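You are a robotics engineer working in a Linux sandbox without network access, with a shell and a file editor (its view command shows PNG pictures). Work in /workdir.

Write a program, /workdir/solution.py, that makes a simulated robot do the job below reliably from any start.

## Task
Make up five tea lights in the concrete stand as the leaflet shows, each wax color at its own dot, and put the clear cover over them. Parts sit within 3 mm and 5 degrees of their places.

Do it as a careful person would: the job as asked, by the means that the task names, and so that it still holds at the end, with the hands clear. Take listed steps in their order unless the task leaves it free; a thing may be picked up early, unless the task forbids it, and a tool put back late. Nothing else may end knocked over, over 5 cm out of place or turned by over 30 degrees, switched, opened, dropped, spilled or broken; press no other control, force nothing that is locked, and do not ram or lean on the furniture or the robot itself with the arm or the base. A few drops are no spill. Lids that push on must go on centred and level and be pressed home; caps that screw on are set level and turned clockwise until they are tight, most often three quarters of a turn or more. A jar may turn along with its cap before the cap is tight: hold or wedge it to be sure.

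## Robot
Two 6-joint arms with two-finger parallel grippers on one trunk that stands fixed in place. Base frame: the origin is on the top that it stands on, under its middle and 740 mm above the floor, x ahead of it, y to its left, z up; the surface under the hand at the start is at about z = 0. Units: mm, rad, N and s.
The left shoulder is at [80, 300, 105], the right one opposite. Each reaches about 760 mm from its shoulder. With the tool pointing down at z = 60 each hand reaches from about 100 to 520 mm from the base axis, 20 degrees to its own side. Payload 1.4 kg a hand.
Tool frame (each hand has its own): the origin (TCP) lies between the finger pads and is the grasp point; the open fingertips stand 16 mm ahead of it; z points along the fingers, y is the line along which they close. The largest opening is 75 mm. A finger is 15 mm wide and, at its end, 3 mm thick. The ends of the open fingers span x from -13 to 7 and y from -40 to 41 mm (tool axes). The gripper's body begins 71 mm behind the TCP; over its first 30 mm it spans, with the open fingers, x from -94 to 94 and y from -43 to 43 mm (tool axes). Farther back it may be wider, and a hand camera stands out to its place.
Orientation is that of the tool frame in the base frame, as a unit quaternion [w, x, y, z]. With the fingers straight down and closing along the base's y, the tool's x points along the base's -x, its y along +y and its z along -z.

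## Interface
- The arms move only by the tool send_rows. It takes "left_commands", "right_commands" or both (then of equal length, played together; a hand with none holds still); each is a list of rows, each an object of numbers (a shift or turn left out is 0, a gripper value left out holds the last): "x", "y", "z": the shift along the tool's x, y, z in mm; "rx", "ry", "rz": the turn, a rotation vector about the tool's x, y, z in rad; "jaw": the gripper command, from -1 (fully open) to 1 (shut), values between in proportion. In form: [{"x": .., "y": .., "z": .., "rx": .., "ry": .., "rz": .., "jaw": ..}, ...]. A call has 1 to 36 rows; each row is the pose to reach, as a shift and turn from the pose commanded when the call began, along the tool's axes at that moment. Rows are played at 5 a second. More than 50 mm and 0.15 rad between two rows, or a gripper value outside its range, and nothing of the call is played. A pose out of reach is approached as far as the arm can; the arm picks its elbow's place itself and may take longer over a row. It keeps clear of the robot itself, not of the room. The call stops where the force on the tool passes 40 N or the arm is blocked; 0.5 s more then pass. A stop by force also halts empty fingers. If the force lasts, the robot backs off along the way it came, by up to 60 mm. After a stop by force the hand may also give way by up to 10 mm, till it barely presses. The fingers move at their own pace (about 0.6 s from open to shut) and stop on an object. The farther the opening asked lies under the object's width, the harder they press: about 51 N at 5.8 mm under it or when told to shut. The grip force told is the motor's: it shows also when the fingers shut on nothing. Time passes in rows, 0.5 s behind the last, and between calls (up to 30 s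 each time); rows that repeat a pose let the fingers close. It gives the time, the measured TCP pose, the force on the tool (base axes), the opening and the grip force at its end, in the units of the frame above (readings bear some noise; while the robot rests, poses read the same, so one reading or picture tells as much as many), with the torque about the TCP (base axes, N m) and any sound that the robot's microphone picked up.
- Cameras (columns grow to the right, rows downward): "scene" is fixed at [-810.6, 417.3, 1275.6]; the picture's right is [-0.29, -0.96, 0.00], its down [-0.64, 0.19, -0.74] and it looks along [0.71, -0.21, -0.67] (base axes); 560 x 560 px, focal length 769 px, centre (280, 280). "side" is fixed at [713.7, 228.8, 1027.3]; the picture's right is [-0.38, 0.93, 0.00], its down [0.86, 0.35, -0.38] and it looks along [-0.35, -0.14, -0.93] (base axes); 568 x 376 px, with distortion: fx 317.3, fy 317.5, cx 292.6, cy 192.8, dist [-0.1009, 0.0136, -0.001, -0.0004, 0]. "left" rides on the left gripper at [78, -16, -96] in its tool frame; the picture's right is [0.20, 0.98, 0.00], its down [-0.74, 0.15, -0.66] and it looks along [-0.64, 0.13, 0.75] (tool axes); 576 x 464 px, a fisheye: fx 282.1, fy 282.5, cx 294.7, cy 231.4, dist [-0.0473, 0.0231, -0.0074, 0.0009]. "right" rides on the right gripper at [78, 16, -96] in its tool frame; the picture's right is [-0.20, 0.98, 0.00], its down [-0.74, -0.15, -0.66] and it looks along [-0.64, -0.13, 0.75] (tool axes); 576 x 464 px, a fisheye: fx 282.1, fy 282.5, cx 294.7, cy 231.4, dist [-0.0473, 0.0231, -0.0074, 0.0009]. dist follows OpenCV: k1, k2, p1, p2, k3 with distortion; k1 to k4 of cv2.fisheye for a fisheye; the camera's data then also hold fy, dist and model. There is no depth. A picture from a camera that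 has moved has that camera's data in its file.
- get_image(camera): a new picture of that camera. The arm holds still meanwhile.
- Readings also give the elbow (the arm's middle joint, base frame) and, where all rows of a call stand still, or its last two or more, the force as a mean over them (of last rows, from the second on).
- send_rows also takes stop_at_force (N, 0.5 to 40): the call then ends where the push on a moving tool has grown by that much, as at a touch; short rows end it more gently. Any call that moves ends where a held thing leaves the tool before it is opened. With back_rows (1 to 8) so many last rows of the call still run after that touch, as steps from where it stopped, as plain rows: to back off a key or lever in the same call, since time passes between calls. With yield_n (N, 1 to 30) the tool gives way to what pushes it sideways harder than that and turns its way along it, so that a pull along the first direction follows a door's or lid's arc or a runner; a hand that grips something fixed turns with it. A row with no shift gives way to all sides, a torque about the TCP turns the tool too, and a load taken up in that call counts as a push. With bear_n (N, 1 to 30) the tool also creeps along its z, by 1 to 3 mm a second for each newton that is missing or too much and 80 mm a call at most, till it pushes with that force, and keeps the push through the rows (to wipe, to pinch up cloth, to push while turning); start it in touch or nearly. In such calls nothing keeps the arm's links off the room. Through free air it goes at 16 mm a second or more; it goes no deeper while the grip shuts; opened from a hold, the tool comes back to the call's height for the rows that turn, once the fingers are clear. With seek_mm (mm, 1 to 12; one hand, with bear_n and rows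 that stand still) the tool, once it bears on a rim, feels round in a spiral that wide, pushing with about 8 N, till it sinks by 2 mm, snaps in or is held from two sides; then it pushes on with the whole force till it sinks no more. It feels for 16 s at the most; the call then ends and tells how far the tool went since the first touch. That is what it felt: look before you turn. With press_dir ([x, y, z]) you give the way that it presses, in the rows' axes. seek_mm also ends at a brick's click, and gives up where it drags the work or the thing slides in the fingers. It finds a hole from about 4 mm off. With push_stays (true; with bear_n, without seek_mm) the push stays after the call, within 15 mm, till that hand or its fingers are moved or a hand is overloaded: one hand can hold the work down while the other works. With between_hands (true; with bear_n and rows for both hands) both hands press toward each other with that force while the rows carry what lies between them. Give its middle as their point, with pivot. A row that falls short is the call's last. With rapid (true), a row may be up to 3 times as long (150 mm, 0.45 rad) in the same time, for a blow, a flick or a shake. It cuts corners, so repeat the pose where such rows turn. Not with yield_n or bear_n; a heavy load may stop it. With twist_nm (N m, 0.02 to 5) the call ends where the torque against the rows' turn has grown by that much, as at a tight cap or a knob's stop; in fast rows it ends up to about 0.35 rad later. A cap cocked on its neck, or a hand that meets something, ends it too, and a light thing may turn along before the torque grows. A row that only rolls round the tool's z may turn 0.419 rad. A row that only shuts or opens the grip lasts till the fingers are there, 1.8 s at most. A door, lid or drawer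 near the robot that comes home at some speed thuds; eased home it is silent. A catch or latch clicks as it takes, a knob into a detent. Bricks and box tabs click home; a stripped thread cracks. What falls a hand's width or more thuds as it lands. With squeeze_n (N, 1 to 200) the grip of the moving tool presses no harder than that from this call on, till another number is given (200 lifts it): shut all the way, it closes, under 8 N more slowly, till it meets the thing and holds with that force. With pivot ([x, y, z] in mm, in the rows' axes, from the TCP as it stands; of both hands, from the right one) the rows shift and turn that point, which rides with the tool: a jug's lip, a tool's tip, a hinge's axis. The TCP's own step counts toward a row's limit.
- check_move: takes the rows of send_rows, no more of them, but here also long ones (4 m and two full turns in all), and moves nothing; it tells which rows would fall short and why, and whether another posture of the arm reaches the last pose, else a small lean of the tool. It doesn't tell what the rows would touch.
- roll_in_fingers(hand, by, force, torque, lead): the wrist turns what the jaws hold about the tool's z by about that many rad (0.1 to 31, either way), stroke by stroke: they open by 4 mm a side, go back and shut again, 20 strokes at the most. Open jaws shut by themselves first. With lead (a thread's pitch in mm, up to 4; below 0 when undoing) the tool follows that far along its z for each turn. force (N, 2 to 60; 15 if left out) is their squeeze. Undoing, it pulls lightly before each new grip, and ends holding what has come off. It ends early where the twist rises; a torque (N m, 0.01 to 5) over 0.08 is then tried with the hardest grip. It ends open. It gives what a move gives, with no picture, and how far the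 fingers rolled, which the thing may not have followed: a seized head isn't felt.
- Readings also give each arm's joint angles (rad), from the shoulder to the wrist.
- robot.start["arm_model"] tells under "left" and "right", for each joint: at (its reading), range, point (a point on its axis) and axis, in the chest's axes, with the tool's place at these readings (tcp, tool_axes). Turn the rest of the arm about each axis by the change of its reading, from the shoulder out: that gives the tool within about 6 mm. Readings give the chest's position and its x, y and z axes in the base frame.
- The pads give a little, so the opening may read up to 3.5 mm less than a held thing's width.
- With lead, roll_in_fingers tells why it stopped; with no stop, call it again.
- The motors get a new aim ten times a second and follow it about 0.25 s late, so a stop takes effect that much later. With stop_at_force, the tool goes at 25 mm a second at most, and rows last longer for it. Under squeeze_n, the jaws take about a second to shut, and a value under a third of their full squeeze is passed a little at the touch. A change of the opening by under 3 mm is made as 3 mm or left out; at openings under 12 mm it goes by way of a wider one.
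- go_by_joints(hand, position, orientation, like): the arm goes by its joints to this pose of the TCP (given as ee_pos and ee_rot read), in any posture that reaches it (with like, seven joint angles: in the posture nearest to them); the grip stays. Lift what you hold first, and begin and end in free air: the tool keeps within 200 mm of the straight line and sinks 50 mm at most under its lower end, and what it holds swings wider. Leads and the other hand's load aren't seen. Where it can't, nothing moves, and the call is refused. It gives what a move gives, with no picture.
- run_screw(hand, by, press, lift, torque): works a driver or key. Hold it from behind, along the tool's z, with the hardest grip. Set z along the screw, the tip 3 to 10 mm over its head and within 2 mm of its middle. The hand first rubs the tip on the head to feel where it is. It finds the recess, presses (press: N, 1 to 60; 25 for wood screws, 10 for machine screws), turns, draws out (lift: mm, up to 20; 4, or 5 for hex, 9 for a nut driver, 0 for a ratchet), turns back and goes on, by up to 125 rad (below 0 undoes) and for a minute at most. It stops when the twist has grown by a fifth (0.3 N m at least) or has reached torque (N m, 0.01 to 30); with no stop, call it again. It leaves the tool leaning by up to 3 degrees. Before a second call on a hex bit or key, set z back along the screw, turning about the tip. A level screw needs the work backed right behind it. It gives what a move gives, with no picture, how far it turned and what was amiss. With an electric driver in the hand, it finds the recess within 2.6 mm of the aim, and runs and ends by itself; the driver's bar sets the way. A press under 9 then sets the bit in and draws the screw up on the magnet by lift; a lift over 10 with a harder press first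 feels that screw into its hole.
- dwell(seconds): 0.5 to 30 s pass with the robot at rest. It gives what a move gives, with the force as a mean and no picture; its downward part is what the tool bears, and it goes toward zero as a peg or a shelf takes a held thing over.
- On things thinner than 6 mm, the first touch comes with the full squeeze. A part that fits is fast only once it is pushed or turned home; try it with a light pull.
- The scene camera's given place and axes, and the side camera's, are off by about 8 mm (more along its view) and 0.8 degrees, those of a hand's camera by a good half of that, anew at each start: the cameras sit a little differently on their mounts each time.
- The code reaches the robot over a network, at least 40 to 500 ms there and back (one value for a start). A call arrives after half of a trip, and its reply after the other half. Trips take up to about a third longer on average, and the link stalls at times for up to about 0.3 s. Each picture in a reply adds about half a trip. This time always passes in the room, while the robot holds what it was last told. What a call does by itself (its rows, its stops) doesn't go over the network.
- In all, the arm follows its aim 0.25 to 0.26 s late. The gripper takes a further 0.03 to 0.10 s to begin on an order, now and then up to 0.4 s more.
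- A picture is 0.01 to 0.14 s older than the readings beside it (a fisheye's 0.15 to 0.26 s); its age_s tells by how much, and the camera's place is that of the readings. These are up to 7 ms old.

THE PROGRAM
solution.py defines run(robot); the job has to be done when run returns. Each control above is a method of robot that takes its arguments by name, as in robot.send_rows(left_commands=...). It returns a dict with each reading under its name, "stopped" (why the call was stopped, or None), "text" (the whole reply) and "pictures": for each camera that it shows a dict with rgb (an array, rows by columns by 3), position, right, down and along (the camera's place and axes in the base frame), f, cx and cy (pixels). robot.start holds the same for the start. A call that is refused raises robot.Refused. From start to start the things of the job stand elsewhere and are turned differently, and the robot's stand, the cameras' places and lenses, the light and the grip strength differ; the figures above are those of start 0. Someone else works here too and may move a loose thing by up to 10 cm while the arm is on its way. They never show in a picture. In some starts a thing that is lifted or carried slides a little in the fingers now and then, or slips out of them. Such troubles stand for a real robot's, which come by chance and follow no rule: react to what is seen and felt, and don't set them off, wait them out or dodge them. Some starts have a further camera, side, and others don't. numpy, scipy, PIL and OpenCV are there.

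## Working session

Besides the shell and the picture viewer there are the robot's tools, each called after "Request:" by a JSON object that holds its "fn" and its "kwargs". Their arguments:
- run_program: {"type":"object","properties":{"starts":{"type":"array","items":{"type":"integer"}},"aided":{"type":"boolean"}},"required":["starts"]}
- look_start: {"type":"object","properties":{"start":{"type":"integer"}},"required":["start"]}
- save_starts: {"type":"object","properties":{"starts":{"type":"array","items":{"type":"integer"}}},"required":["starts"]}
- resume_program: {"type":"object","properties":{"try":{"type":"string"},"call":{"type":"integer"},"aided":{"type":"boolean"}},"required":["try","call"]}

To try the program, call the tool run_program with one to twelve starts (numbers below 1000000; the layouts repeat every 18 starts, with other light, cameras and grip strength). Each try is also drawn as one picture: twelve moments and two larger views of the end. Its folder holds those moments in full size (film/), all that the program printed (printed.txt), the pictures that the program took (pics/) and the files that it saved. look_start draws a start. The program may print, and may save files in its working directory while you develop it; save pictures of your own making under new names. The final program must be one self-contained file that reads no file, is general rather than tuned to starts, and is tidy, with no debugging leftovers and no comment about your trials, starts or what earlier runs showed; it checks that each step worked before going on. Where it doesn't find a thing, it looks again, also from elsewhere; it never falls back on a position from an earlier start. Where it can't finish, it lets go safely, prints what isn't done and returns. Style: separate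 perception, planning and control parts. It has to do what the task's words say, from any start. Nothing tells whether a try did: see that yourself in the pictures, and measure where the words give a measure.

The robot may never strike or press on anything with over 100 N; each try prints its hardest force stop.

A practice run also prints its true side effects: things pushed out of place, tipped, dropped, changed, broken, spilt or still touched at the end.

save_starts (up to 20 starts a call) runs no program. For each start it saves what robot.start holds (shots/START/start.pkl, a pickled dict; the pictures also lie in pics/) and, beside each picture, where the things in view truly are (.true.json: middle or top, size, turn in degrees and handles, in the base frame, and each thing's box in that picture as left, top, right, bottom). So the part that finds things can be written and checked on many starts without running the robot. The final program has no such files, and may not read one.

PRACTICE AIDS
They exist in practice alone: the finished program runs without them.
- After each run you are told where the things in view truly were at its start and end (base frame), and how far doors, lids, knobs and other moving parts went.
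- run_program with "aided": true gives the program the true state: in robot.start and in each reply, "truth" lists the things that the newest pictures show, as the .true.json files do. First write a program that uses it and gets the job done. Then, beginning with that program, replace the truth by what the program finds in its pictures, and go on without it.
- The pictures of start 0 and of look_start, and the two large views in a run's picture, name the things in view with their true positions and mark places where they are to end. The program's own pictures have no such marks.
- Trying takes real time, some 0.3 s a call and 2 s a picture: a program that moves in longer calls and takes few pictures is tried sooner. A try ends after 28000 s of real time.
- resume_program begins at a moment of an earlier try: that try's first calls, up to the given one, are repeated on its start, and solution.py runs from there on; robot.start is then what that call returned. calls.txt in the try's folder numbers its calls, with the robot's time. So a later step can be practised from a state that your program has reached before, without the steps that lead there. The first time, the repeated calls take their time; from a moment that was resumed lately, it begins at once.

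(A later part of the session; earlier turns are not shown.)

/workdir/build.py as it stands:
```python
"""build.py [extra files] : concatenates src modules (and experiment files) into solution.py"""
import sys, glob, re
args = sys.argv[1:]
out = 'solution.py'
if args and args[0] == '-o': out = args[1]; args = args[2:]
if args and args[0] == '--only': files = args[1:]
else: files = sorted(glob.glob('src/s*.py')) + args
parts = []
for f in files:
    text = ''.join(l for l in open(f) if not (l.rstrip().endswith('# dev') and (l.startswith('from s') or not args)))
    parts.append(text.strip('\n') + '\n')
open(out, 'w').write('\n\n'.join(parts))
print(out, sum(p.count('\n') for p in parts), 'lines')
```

View /workdir/tmp/m.png

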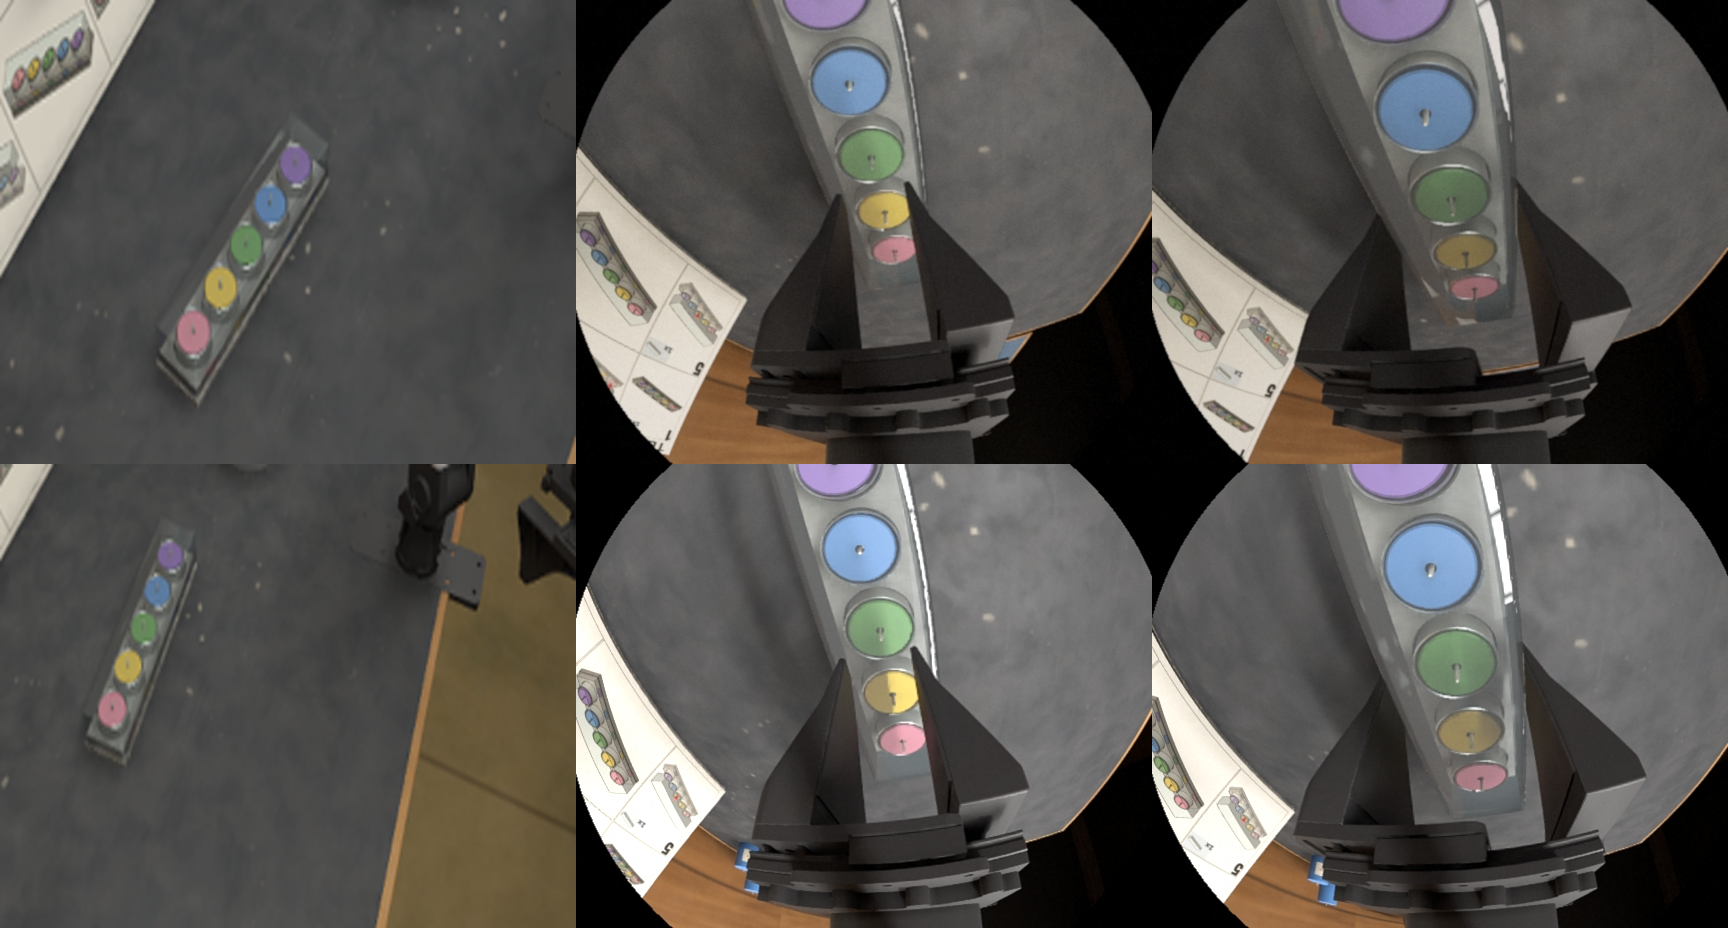

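```bash
cd /workdir && md5sum solution.py && cp solution.py tmp/final_before.py && python3 build.py && md5sum solution.py && wc solution.py
```

```text
0e2219a3e302814b2aeaa1bfc842d391  solution.py
solution.py 2572 lines
0e2219a3e302814b2aeaa1bfc842d391  solution.py
  2594  15439 128206 solution.py
```

Request:
{"fn": "run_program", "kwargs": {"starts": [212,213,214,215,216,217,218,219,220,221,222,223]}}

```text
start 212: the program ran to its end; ended at 1077 s after 429 calls; force stops 0; side effects: none; picture: runs/042_start212/film.png
truly, at the start (base frame, mm): concrete tea light stand middle [370.0, 199.0, 9.0], turned -135.0 degrees; tea light cup middle [319.0, 299.0, 11.0], turned 84.0 degrees; tea light cup middle [571.0, 388.0, 11.0], turned 176.0 degrees; tea light cup middle [608.0, 589.0, 11.0], turned 25.0 degrees; tea light cup middle [467.0, 423.0, 11.0], turned 75.0 degrees; tea light cup middle [636.0, 332.0, 11.0], turned -39.0 degrees; tea light wick middle [703.0, 349.0, 16.0], turned 180.0 degrees; tea light wick middle [615.0, 167.0, 16.0], turned -135.0 degrees; tea light wick middle [181.0, 118.0, 16.0], turned -109.0 degrees; tea light wick middle [227.0, 174.0, 16.0], turned 162.0 degrees; pink wax blank middle [221.0, 5.0, 10.0], turned -180.0 degrees; yellow wax blank middle [425.0, -12.0, 10.0], turned 152.0 degrees; green wax blank middle [269.0, 60.0, 10.0], turned -73.0 degrees; blue wax blank middle [310.0, -141.0, 10.0], turned 28.0 degrees; purple wax blank middle [533.0, 99.0, 10.0], turned 119.0 degrees; clear dust cover middle [432.0, 136.0, 21.0], turned -128.0 degrees
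truly, at the end (base frame, mm): concrete tea light stand middle [370.0, 199.0, 9.0], turned -135.0 degrees; tea light cup middle [302.0, 131.0, 21.0], turned 31.0 degrees; tea light cup middle [370.0, 199.0, 21.0], turned 29.0 degrees; tea light cup middle [438.0, 267.0, 21.0], turned -61.0 degrees; tea light cup middle [336.0, 165.0, 21.0], turned -14.0 degrees; tea light cup middle [404.0, 233.0, 21.0], turned -62.0 degrees; tea light wick middle [369.0, 199.0, 28.0], turned -146.0 degrees; tea light wick middle [336.0, 165.0, 28.0], turned -97.0 degrees; tea light wick middle [302.0, 132.0, 28.0], turned 123.0 degrees; pink wax blank middle [438.0, 266.0, 23.0], turned -36.0 degrees; yellow wax blank middle [404.0, 233.0, 23.0], turned -76.0 degrees; green wax blank middle [369.0, 199.0, 23.0], turned -109.0 degrees; blue wax blank middle [335.0, 166.0, 23.0], turned -92.0 degrees; purple wax blank middle [302.0, 131.0, 23.0], turned 167.0 degrees; clear dust cover middle [370.0, 198.0, 29.0], turned -135.0 degrees

start 213: the program ran to its end; ended at 1050 s after 450 calls; force stops 0; side effects: none; picture: runs/042_start213/film.png
truly, at the start (base frame, mm): concrete tea light stand middle [388.0, 209.0, 9.0], turned -137.0 degrees; tea light cup middle [658.0, 351.0, 11.0], turned -97.0 degrees; tea light cup middle [333.0, 389.0, 11.0], turned -151.0 degrees; tea light cup middle [421.0, 363.0, 11.0], turned -97.0 degrees; tea light cup middle [664.0, 530.0, 11.0], turned 65.0 degrees; tea light cup middle [567.0, 324.0, 11.0], turned -7.0 degrees; tea light wick middle [316.0, 500.0, 16.0], turned 80.0 degrees; tea light wick middle [220.0, 136.0, 16.0], turned 160.0 degrees; tea light wick middle [503.0, 338.0, 16.0], turned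 -52.0 degrees; tea light wick middle [176.0, -56.0, 16.0], turned -42.0 degrees; tea light wick middle [336.0, -12.0, 16.0], turned 56.0 degrees; pink wax blank middle [240.0, -26.0, 10.0], turned 9.0 degrees; yellow wax blank middle [241.0, 239.0, 10.0], turned 114.0 degrees; green wax blank middle [290.0, 53.0, 10.0], turned -110.0 degrees; blue wax blank middle [294.0, 324.0, 10.0], turned -96.0 degrees; purple wax blank middle [136.0, 156.0, 10.0], turned -10.0 degrees
truly, at the end (base frame, mm): concrete tea light stand middle [388.0, 209.0, 9.0], turned -137.0 degrees; tea light cup middle [424.0, 242.0, 21.0], turned -124.0 degrees; tea light cup middle [353.0, 177.0, 21.0], turned 137.0 degrees; tea light cup middle [318.0, 143.0, 21.0], turned -162.0 degrees; tea light cup middle [459.0, 275.0, 21.0], turned 108.0 degrees; tea light cup middle [388.0, 209.0, 21.0], turned -140.0 degrees; tea light wick middle [318.0, 143.0, 28.0], turned 140.0 degrees; pink wax blank middle [459.0, 274.0, 23.0], turned 80.0 degrees; yellow wax blank middle [424.0, 243.0, 23.0], turned -138.0 degrees; green wax blank middle [388.0, 209.0, 23.0], turned 34.0 degrees; blue wax blank middle [353.0, 177.0, 23.0], turned 168.0 degrees; purple wax blank middle [318.0, 143.0, 23.0], turned -34.0 degrees; clear dust cover middle [388.0, 210.0, 29.0], turned 43.0 degrees; leaflet middle [505.0, -107.0, 133.0], turned -139.0 degrees
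solution.py:822: RuntimeWarning: divide by zero encountered in divide
  return np.median(light[:, 1] / np.maximum(light[:, 0], light[:, 2]), 1).max() - 1.0
Setback: the cup has slid in the fingers.

start 214: the program ran to its end; ended at 1090 s after 482 calls; force stops 0; side effects: none; picture: runs/042_start214/film.png
truly, at the start (base frame, mm): concrete tea light stand middle [349.0, -17.0, 9.0], turned -94.0 degrees; tea light cup middle [321.0, 322.0, 11.0], turned -106.0 degrees; tea light cup middle [297.0, 159.0, 11.0], turned 172.0 degrees; tea light cup middle [391.0, 314.0, 11.0], turned -146.0 degrees; tea light cup middle [87.0, 108.0, 11.0], turned -19.0 degrees; tea light cup middle [154.0, 43.0, 11.0], turned 89.0 degrees; tea light wick middle [448.0, -126.0, 16.0], turned -113.0 degrees; tea light wick middle [192.0, 330.0, 16.0], turned -115.0 degrees; tea light wick middle [276.0, 73.0, 16.0], turned 60.0 degrees; tea light wick middle [510.0, -107.0, 16.0], turned -141.0 degrees; tea light wick middle [167.0, -68.0, 16.0], turned 145.0 degrees; pink wax blank middle [363.0, -247.0, 10.0], turned -93.0 degrees; yellow wax blank middle [540.0, -257.0, 10.0], turned -31.0 degrees; green wax blank middle [118.0, -34.0, 10.0], turned -1.0 degrees; blue wax blank middle [435.0, -285.0, 10.0], turned 29.0 degrees; purple wax blank middle [288.0, -276.0, 10.0], turned -119.0 degrees
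truly, at the end (base frame, mm): concrete tea light stand middle [349.0, -17.0, 9.0], turned -94.0 degrees; tea light cup middle [356.0, 79.0, 21.0], turned -147.0 degrees; tea light cup middle [341.0, -113.0, 21.0], turned -106.0 degrees; tea light cup middle [353.0, 31.0, 21.0], turned 176.0 degrees; tea light cup middle [349.0, -17.0, 21.0], turned 52.0 degrees; tea light cup middle [346.0, -65.0, 21.0], turned 71.0 degrees; tea light wick middle [346.0, -65.0, 28.0], turned -29.0 degrees; tea light wick middle [357.0, 80.0, 28.0], turned -152.0 degrees; tea light wick middle [341.0, -112.0, 28.0], turned 71.0 degrees; tea light wick middle [348.0, -16.0, 28.0], turned -80.0 degrees; tea light wick middle [353.0, 31.0, 28.0], turned -143.0 degrees; pink wax blank middle [356.0, 80.0, 23.0], turned 61.0 degrees; yellow wax blank middle [353.0, 31.0, 23.0], turned -140.0 degrees; green wax blank middle [348.0, -17.0, 23.0], turned 119.0 degrees; blue wax blank middle [346.0, -65.0, 23.0], turned 64.0 degrees; purple wax blank middle [341.0, -112.0, 23.0], turned -131.0 degrees
Setback: the wax has slid in the fingers.
Setback: the wax has slid in the fingers.

start 215: the program ran to its end; ended at 1167 s after 531 calls; force stops 0; side effects: none; picture: runs/042_start215/film.png
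truly, at the start (base frame, mm): concrete tea light stand middle [367.0, 229.0, 9.0], turned -143.0 degrees; tea light cup middle [351.0, 375.0, 11.0], turned -55.0 degrees; tea light cup middle [507.0, 495.0, 11.0], turned -55.0 degrees; tea light cup middle [678.0, 225.0, 11.0], turned 153.0 degrees; tea light cup middle [665.0, 517.0, 11.0], turned -26.0 degrees; tea light cup middle [652.0, 422.0, 11.0], turned 5.0 degrees; tea light wick middle [170.0, 78.0, 16.0], turned -146.0 degrees; tea light wick middle [545.0, 358.0, 16.0], turned -28.0 degrees; tea light wick middle [215.0, 220.0, 16.0], turned 167.0 degrees; tea light wick middle [13.0, 153.0, 16.0], turned -139.0 degrees; pink wax blank middle [159.0, 14.0, 10.0], turned 87.0 degrees; yellow wax blank middle [336.0, 58.0, 10.0], turned 120.0 degrees; green wax blank middle [174.0, 149.0, 10.0], turned -177.0 degrees; blue wax blank middle [204.0, 286.0, 10.0], turned -31.0 degrees; purple wax blank middle [220.0, -41.0, 10.0], turned 26.0 degrees; clear dust cover middle [484.0, 179.0, 21.0], turned -135.0 degrees
truly, at the end (base frame, mm): concrete tea light stand middle [367.0, 229.0, 9.0], turned -143.0 degrees; tea light cup middle [290.0, 172.0, 21.0], turned -127.0 degrees; tea light cup middle [328.0, 200.0, 21.0], turned 139.0 degrees; tea light cup middle [367.0, 229.0, 21.0], turned 111.0 degrees; tea light cup middle [444.0, 287.0, 21.0], turned -102.0 degrees; tea light cup middle [406.0, 258.0, 21.0], turned -49.0 degrees; tea light wick middle [290.0, 172.0, 28.0], turned 119.0 degrees; pink wax blank middle [444.0, 286.0, 23.0], turned -45.0 degrees; yellow wax blank middle [406.0, 258.0, 23.0], turned -108.0 degrees; green wax blank middle [367.0, 229.0, 23.0], turned -45.0 degrees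; blue wax blank middle [329.0, 201.0, 23.0], turned -151.0 degrees; purple wax blank middle [290.0, 173.0, 23.0], turned -82.0 degrees; clear dust cover middle [367.0, 228.0, 29.0], turned -143.0 degrees; leaflet middle [470.0, -82.0, 133.0], turned -142.0 degrees
Setback: the cup isn't seen where it was.
Setback: the cup has slid in the fingers.
Setback: the left arm was stopped on its way (stopped in row 6 (left hand): the held thing left the tool; the commanded pose is now the measured one).

start 216: the program ran to its end; ended at 1335 s after 547 calls; force stops 0; side effects: none; picture: runs/042_start216/film.png
truly, at the start (base frame, mm): concrete tea light stand middle [416.0, -29.0, 9.0], turned -176.0 degrees; tea light cup middle [484.0, 194.0, 11.0], turned 19.0 degrees; tea light cup middle [533.0, 105.0, 11.0], turned 51.0 degrees; tea light cup middle [781.0, -65.0, 11.0], turned 97.0 degrees; tea light cup middle [633.0, 84.0, 11.0], turned 179.0 degrees; tea light cup middle [679.0, -112.0, 11.0], turned 9.0 degrees; tea light wick middle [657.0, -168.0, 16.0], turned 82.0 degrees; tea light wick middle [561.0, 50.0, 16.0], turned -109.0 degrees; tea light wick middle [446.0, -216.0, 16.0], turned 177.0 degrees; tea light wick middle [297.0, 192.0, 16.0], turned -134.0 degrees; tea light wick middle [252.0, 81.0, 16.0], turned 179.0 degrees; pink wax blank middle [393.0, 169.0, 10.0], turned 161.0 degrees; yellow wax blank middle [18.0, -115.0, 10.0], turned -44.0 degrees; green wax blank middle [349.0, 57.0, 10.0], turned -177.0 degrees; blue wax blank middle [437.0, 92.0, 10.0], turned 167.0 degrees; purple wax blank middle [183.0, 36.0, 10.0], turned 155.0 degrees
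truly, at the end (base frame, mm): concrete tea light stand middle [416.0, -30.0, 9.0], turned -176.0 degrees; tea light cup middle [368.0, -33.0, 21.0], turned 18.0 degrees; tea light cup middle [320.0, -37.0, 21.0], turned 166.0 degrees; tea light cup middle [512.0, -22.0, 21.0], turned -27.0 degrees; tea light cup middle [416.0, -30.0, 21.0], turned 50.0 degrees; tea light cup middle [463.0, -26.0, 21.0], turned -140.0 degrees; tea light wick middle [320.0, -37.0, 28.0], turned -144.0 degrees; pink wax blank middle [513.0, -22.0, 23.0], turned 149.0 degrees; yellow wax blank middle [463.0, -26.0, 23.0], turned -163.0 degrees; green wax blank middle [416.0, -29.0, 23.0], turned 15.0 degrees; blue wax blank middle [368.0, -34.0, 23.0], turned -1.0 degrees; purple wax blank middle [320.0, -36.0, 23.0], turned 83.0 degrees; clear dust cover middle [415.0, -30.0, 29.0], turned -176.0 degrees; leaflet middle [335.0, -360.0, 133.0], turned -178.0 degrees
Setback: the cup has slid in the fingers.
Setback: the cup has slid in the fingers.

start 217: the program ran to its end; ended at 1258 s after 577 calls; force stops 0; side effects: none; picture: runs/042_start217/film.png
truly, at the start (base frame, mm): concrete tea light stand middle [311.0, -53.0, 9.0], turned 180.0 degrees; tea light cup middle [647.0, -128.0, 11.0], turned 113.0 degrees; tea light cup middle [639.0, 158.0, 11.0], turned 10.0 degrees; tea light cup middle [752.0, -117.0, 11.0], turned 171.0 degrees; tea light cup middle [513.0, -6.0, 11.0], turned 101.0 degrees; tea light cup middle [417.0, 51.0, 11.0], turned -103.0 degrees; tea light wick middle [565.0, 48.0, 16.0], turned 77.0 degrees; tea light wick middle [325.0, 225.0, 16.0], turned 53.0 degrees; tea light wick middle [616.0, 34.0, 16.0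], turned -117.0 degrees; tea light wick middle [222.0, 107.0, 16.0], turned -125.0 degrees; tea light wick middle [268.0, -216.0, 16.0], turned 169.0 degrees; pink wax blank middle [232.0, 194.0, 10.0], turned -55.0 degrees; yellow wax blank middle [230.0, 55.0, 10.0], turned -147.0 degrees; green wax blank middle [135.0, -105.0, 10.0], turned -70.0 degrees; blue wax blank middle [329.0, 127.0, 10.0], turned 133.0 degrees; purple wax blank middle [105.0, 61.0, 10.0], turned -63.0 degrees
truly, at the end (base frame, mm): concrete tea light stand middle [311.0, -53.0, 9.0], turned 180.0 degrees; tea light cup middle [407.0, -54.0, 21.0], turned 99.0 degrees; tea light cup middle [311.0, -53.0, 21.0], turned -80.0 degrees; tea light cup middle [359.0, -54.0, 21.0], turned -65.0 degrees; tea light cup middle [263.0, -53.0, 21.0], turned -81.0 degrees; tea light cup middle [215.0, -52.0, 21.0], turned 75.0 degrees; tea light wick middle [312.0, -54.0, 28.0], turned 52.0 degrees; tea light wick middle [359.0, -53.0, 28.0], turned 114.0 degrees; tea light wick middle [407.0, -54.0, 28.0], turned 74.0 degrees; tea light wick middle [263.0, -53.0, 28.0], turned 151.0 degrees; tea light wick middle [215.0, -53.0, 28.0], turned -120.0 degrees; pink wax blank middle [407.0, -53.0, 23.0], turned -67.0 degrees; yellow wax blank middle [358.0, -54.0, 23.0], turned 118.0 degrees; green wax blank middle [311.0, -53.0, 23.0], turned -4.0 degrees; blue wax blank middle [263.0, -52.0, 23.0], turned 36.0 degrees; purple wax blank middle [215.0, -52.0, 23.0], turned -123.0 degrees
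Setback: the cup has slid in the fingers.
Setback: the cup isn't seen where it was.
Setback: the cup has slid in the fingers.
Setback: the wick has slid in the fingers.

start 218: the program ran to its end; ended at 957 s after 466 calls; force stops 0; side effects: none; picture: runs/042_start218/film.png
truly, at the start (base frame, mm): concrete tea light stand middle [389.0, 176.0, 9.0], turned -136.0 degrees; tea light cup middle [640.0, 392.0, 11.0], turned -82.0 degrees; tea light cup middle [339.0, 343.0, 11.0], turned 24.0 degrees; tea light cup middle [686.0, 288.0, 11.0], turned -132.0 degrees; tea light cup middle [416.0, 311.0, 11.0], turned -20.0 degrees; tea light cup middle [440.0, 501.0, 11.0], turned -42.0 degrees; tea light wick middle [336.0, 274.0, 16.0], turned 134.0 degrees; tea light wick middle [605.0, 196.0, 16.0], turned 3.0 degrees; tea light wick middle [281.0, 172.0, 16.0], turned 179.0 degrees; tea light wick middle [252.0, 298.0, 16.0], turned 3.0 degrees; tea light wick middle [184.0, 9.0, 16.0], turned -173.0 degrees; pink wax blank middle [217.0, 245.0, 10.0], turned 141.0 degrees; yellow wax blank middle [198.0, 86.0, 10.0], turned -162.0 degrees; green wax blank middle [295.0, -76.0, 10.0], turned 136.0 degrees; blue wax blank middle [250.0, -31.0, 10.0], turned 153.0 degrees; purple wax blank middle [168.0, -116.0, 10.0], turned 40.0 degrees
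truly, at the end (base frame, mm): concrete tea light stand middle [388.0, 175.0, 9.0], turned -135.0 degrees; tea light cup middle [457.0, 243.0, 21.0], turned -173.0 degrees; tea light cup middle [354.0, 142.0, 21.0], turned -26.0 degrees; tea light cup middle [388.0, 176.0, 21.0], turned -160.0 degrees; tea light cup middle [320.0, 108.0, 21.0], turned -84.0 degrees; tea light cup middle [422.0, 209.0, 21.0], turned -125.0 degrees; tea light wick middle [320.0, 109.0, 28.0], turned 131.0 degrees; pink wax blank middle [457.0, 242.0, 23.0], turned -123.0 degrees; yellow wax blank middle [421.0, 209.0, 23.0], turned -18.0 degrees; green wax blank middle [387.0, 176.0, 23.0], turned 28.0 degrees; blue wax blank middle [354.0, 143.0, 23.0], turned 129.0 degrees; purple wax blank middle [319.0, 108.0, 23.0], turned 115.0 degrees; clear dust cover middle [388.0, 175.0, 29.0], turned -135.0 degrees; leaflet middle [539.0, -67.0, 133.0], turned -139.0 degrees
Setback: the cup has slid in the fingers.
The cup doesn't seem to sit well in its place.

start 219: the program ran to its end; ended at 832 s after 409 calls; force stops 0; side effects: none; picture: runs/042_start219/film.png
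truly, at the start (base frame, mm): concrete tea light stand middle [303.0, 215.0, 9.0], turned -87.0 degrees; tea light cup middle [176.0, 373.0, 11.0], turned 171.0 degrees; tea light cup middle [249.0, 660.0, 11.0], turned 48.0 degrees; tea light cup middle [432.0, 590.0, 11.0], turned 119.0 degrees; tea light cup middle [200.0, 79.0, 11.0], turned 174.0 degrees; tea light cup middle [322.0, 436.0, 11.0], turned -116.0 degrees; tea light wick middle [145.0, 92.0, 16.0], turned -35.0 degrees; tea light wick middle [403.0, 164.0, 16.0], turned 4.0 degrees; tea light wick middle [367.0, 30.0, 16.0], turned 141.0 degrees; tea light wick middle [214.0, 32.0, 16.0], turned 56.0 degrees; tea light wick middle [178.0, 305.0, 16.0], turned 143.0 degrees; pink wax blank middle [514.0, -8.0, 10.0], turned -80.0 degrees; yellow wax blank middle [462.0, -215.0, 10.0], turned -107.0 degrees; green wax blank middle [271.0, 39.0, 10.0], turned -77.0 degrees; blue wax blank middle [162.0, -23.0, 10.0], turned -72.0 degrees; purple wax blank middle [522.0, 214.0, 10.0], turned -91.0 degrees
truly, at the end (base frame, mm): concrete tea light stand middle [302.0, 215.0, 9.0], turned -87.0 degrees; tea light cup middle [305.0, 167.0, 21.0], turned 76.0 degrees; tea light cup middle [297.0, 311.0, 21.0], turned -72.0 degrees; tea light cup middle [300.0, 264.0, 21.0], turned -27.0 degrees; tea light cup middle [308.0, 120.0, 21.0], turned -176.0 degrees; tea light cup middle [302.0, 216.0, 21.0], turned -155.0 degrees; tea light wick middle [299.0, 264.0, 28.0], turned 15.0 degrees; tea light wick middle [296.0, 312.0, 28.0], turned 117.0 degrees; pink wax blank middle [296.0, 311.0, 23.0], turned -8.0 degrees; yellow wax blank middle [300.0, 264.0, 23.0], turned -36.0 degrees; green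 wax blank middle [302.0, 216.0, 23.0], turned -65.0 degrees; blue wax blank middle [305.0, 167.0, 23.0], turned -36.0 degrees; purple wax blank middle [308.0, 120.0, 23.0], turned -6.0 degrees; clear dust cover middle [303.0, 215.0, 29.0], turned 93.0 degrees

start 220: the program ran to its end; ended at 1095 s after 502 calls; force stops 0; side effects: none; picture: runs/042_start220/film.png
truly, at the start (base frame, mm): concrete tea light stand middle [399.0, 169.0, 9.0], turned -136.0 degrees; tea light cup middle [298.0, 224.0, 11.0], turned 110.0 degrees; tea light cup middle [558.0, 317.0, 11.0], turned -143.0 degrees; tea light cup middle [648.0, 525.0, 11.0], turned 84.0 degrees; tea light cup middle [754.0, 239.0, 11.0], turned -99.0 degrees; tea light cup middle [660.0, 225.0, 11.0], turned 66.0 degrees; tea light wick middle [246.0, 161.0, 16.0], turned -52.0 degrees; tea light wick middle [620.0, 268.0, 16.0], turned -74.0 degrees; tea light wick middle [248.0, -120.0, 16.0], turned 127.0 degrees; tea light wick middle [254.0, 292.0, 16.0], turned -17.0 degrees; tea light wick middle [212.0, -69.0, 16.0], turned 165.0 degrees; pink wax blank middle [478.0, 36.0, 10.0], turned 5.0 degrees; yellow wax blank middle [258.0, -181.0, 10.0], turned -56.0 degrees; green wax blank middle [175.0, 70.0, 10.0], turned 122.0 degrees; blue wax blank middle [367.0, 324.0, 10.0], turned 65.0 degrees; purple wax blank middle [261.0, -31.0, 10.0], turned -19.0 degrees
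truly, at the end (base frame, mm): concrete tea light stand middle [399.0, 169.0, 9.0], turned -136.0 degrees; tea light cup middle [330.0, 102.0, 21.0], turned 75.0 degrees; tea light cup middle [364.0, 135.0, 21.0], turned 68.0 degrees; tea light cup middle [468.0, 236.0, 21.0], turned -6.0 degrees; tea light cup middle [433.0, 202.0, 21.0], turned 153.0 degrees; tea light cup middle [399.0, 169.0, 21.0], turned 65.0 degrees; tea light wick middle [329.0, 102.0, 28.0], turned -88.0 degrees; tea light wick middle [364.0, 135.0, 28.0], turned -52.0 degrees; pink wax blank middle [468.0, 235.0, 23.0], turned -115.0 degrees; yellow wax blank middle [432.0, 202.0, 23.0], turned -20.0 degrees; green wax blank middle [400.0, 169.0, 23.0], turned 86.0 degrees; blue wax blank middle [364.0, 135.0, 23.0], turned -43.0 degrees; purple wax blank middle [330.0, 102.0, 23.0], turned -55.0 degrees; clear dust cover middle [399.0, 168.0, 29.0], turned -136.0 degrees
Setback: the cup has slid in the fingers.

start 221: the program ran to its end; ended at 1029 s after 434 calls; force stops 0; side effects: none; picture: runs/042_start221/film.png
truly, at the start (base frame, mm): concrete tea light stand middle [316.0, 163.0, 9.0], turned 48.0 degrees; tea light cup middle [640.0, 247.0, 11.0], turned 89.0 degrees; tea light cup middle [350.0, 343.0, 11.0], turned -108.0 degrees; tea light cup middle [401.0, 389.0, 11.0], turned 49.0 degrees; tea light cup middle [491.0, 445.0, 11.0], turned 166.0 degrees; tea light cup middle [552.0, 297.0, 11.0], turned 179.0 degrees; tea light wick middle [458.0, 100.0, 16.0], turned 99.0 degrees; tea light wick middle [295.0, 252.0, 16.0], turned -40.0 degrees; tea light wick middle [38.0, 137.0, 16.0], turned -12.0 degrees; tea light wick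 middle [111.0, -17.0, 16.0], turned 39.0 degrees; tea light wick middle [167.0, 3.0, 16.0], turned 154.0 degrees; pink wax blank middle [228.0, 256.0, 10.0], turned 148.0 degrees; yellow wax blank middle [126.0, 126.0, 10.0], turned 127.0 degrees; green wax blank middle [243.0, -91.0, 10.0], turned -142.0 degrees; blue wax blank middle [209.0, -33.0, 10.0], turned -95.0 degrees; purple wax blank middle [151.0, 50.0, 10.0], turned -53.0 degrees
truly, at the end (base frame, mm): concrete tea light stand middle [316.0, 162.0, 9.0], turned 48.0 degrees; tea light cup middle [381.0, 233.0, 21.0], turned 57.0 degrees; tea light cup middle [251.0, 92.0, 21.0], turned -171.0 degrees; tea light cup middle [283.0, 127.0, 21.0], turned -16.0 degrees; tea light cup middle [348.0, 198.0, 21.0], turned 66.0 degrees; tea light cup middle [315.0, 163.0, 21.0], turned 56.0 degrees; tea light wick middle [283.0, 127.0, 28.0], turned 172.0 degrees; tea light wick middle [250.0, 92.0, 28.0], turned -90.0 degrees; pink wax blank middle [250.0, 92.0, 23.0], turned 64.0 degrees; yellow wax blank middle [284.0, 126.0, 23.0], turned 115.0 degrees; green wax blank middle [315.0, 163.0, 23.0], turned 81.0 degrees; blue wax blank middle [348.0, 198.0, 23.0], turned -59.0 degrees; purple wax blank middle [381.0, 233.0, 23.0], turned 102.0 degrees; clear dust cover middle [316.0, 162.0, 29.0], turned -132.0 degrees; leaflet middle [517.0, -21.0, 133.0], turned -135.0 degrees
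Setback: the cup has slid in the fingers.
Setback: the cup has slid in the fingers.
Setback: the left arm was stopped on its way (stopped in row 6 (left hand): the held thing left the tool; the commanded pose is now the measured one).

start 222: the program ran to its end; ended at 1212 s after 553 calls; force stops 0; side effects: none; picture: runs/042_start222/film.png
truly, at the start (base frame, mm): concrete tea light stand middle [410.0, -30.0, 9.0], turned 173.0 degrees; tea light cup middle [741.0, -58.0, 11.0], turned -179.0 degrees; tea light cup middle [633.0, 130.0, 11.0], turned 65.0 degrees; tea light cup middle [690.0, -187.0, 11.0], turned -142.0 degrees; tea light cup middle [476.0, 129.0, 11.0], turned -100.0 degrees; tea light cup middle [554.0, 120.0, 11.0], turned 160.0 degrees; tea light wick middle [380.0, 154.0, 16.0], turned -35.0 degrees; tea light wick middle [524.0, -113.0, 16.0], turned -154.0 degrees; tea light wick middle [261.0, -177.0, 16.0], turned -126.0 degrees; tea light wick middle [167.0, -46.0, 16.0], turned 47.0 degrees; tea light wick middle [271.0, -132.0, 16.0], turned 95.0 degrees; pink wax blank middle [239.0, -7.0, 10.0], turned -64.0 degrees; yellow wax blank middle [200.0, -147.0, 10.0], turned 173.0 degrees; green wax blank middle [112.0, -68.0, 10.0], turned -132.0 degrees; blue wax blank middle [299.0, 111.0, 10.0], turned -158.0 degrees; purple wax blank middle [372.0, 75.0, 10.0], turned -33.0 degrees
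truly, at the end (base frame, mm): concrete tea light stand middle [410.0, -30.0, 9.0], turned 173.0 degrees; tea light cup middle [314.0, -19.0, 21.0], turned -157.0 degrees; tea light cup middle [409.0, -30.0, 21.0], turned -81.0 degrees; tea light cup middle [362.0, -24.0, 21.0], turned -104.0 degrees; tea light cup middle [505.0, -41.0, 21.0], turned -85.0 degrees; tea light cup middle [457.0, -36.0, 21.0], turned 132.0 degrees; tea light wick middle [409.0, -30.0, 28.0], turned -167.0 degrees; tea light wick middle [505.0, -41.0, 28.0], turned -141.0 degrees; tea light wick middle [362.0, -23.0, 28.0], turned -43.0 degrees; tea light wick middle [314.0, -19.0, 28.0], turned 71.0 degrees; tea light wick middle [458.0, -35.0, 28.0], turned -25.0 degrees; pink wax blank middle [505.0, -41.0, 23.0], turned -88.0 degrees; yellow wax blank middle [457.0, -36.0, 23.0], turned 41.0 degrees; green wax blank middle [409.0, -30.0, 23.0], turned 97.0 degrees; blue wax blank middle [363.0, -24.0, 23.0], turned 94.0 degrees; purple wax blank middle [315.0, -19.0, 23.0], turned 163.0 degrees
Setback: the cup has slid in the fingers.
Setback: the wax isn't seen where it was.

start 223: the program ran to its end; ended at 874 s after 435 calls; force stops 0; side effects: none; picture: runs/042_start223/film.png
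truly, at the start (base frame, mm): concrete tea light stand middle [399.0, 181.0, 9.0], turned -138.0 degrees; tea light cup middle [452.0, 4.0, 11.0], turned -24.0 degrees; tea light cup middle [313.0, 377.0, 11.0], turned 85.0 degrees; tea light cup middle [752.0, 222.0, 11.0], turned 68.0 degrees; tea light cup middle [403.0, 302.0, 11.0], turned 87.0 degrees; tea light cup middle [552.0, 386.0, 11.0], turned -103.0 degrees; tea light wick middle [251.0, 270.0, 16.0], turned 157.0 degrees; tea light wick middle [224.0, 81.0, 16.0], turned 144.0 degrees; tea light wick middle [532.0, 106.0, 16.0], turned -134.0 degrees; tea light wick middle [335.0, -49.0, 16.0], turned 101.0 degrees; tea light wick middle [337.0, 277.0, 16.0], turned -173.0 degrees; pink wax blank middle [320.0, -101.0, 10.0], turned 53.0 degrees; yellow wax blank middle [229.0, -212.0, 10.0], turned 98.0 degrees; green wax blank middle [234.0, -30.0, 10.0], turned 109.0 degrees; blue wax blank middle [120.0, 154.0, 10.0], turned 25.0 degrees; purple wax blank middle [167.0, 46.0, 10.0], turned 17.0 degrees
truly, at the end (base frame, mm): concrete tea light stand middle [399.0, 181.0, 9.0], turned -138.0 degrees; tea light cup middle [363.0, 149.0, 21.0], turned -114.0 degrees; tea light cup middle [399.0, 181.0, 21.0], turned 44.0 degrees; tea light cup middle [470.0, 245.0, 21.0], turned 39.0 degrees; tea light cup middle [328.0, 117.0, 21.0], turned 16.0 degrees; tea light cup middle [434.0, 213.0, 21.0], turned 76.0 degrees; tea light wick middle [328.0, 116.0, 28.0], turned 114.0 degrees; pink wax blank middle [470.0, 245.0, 23.0], turned -55.0 degrees; yellow wax blank middle [433.0, 213.0, 23.0], turned 134.0 degrees; green wax blank middle [399.0, 181.0, 23.0], turned 73.0 degrees; blue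 wax blank middle [362.0, 150.0, 23.0], turned -23.0 degrees; purple wax blank middle [327.0, 117.0, 23.0], turned -19.0 degrees; clear dust cover middle [399.0, 180.0, 29.0], turned -138.0 degrees; leaflet middle [593.0, -71.0, 133.0], turned -137.0 degrees
```

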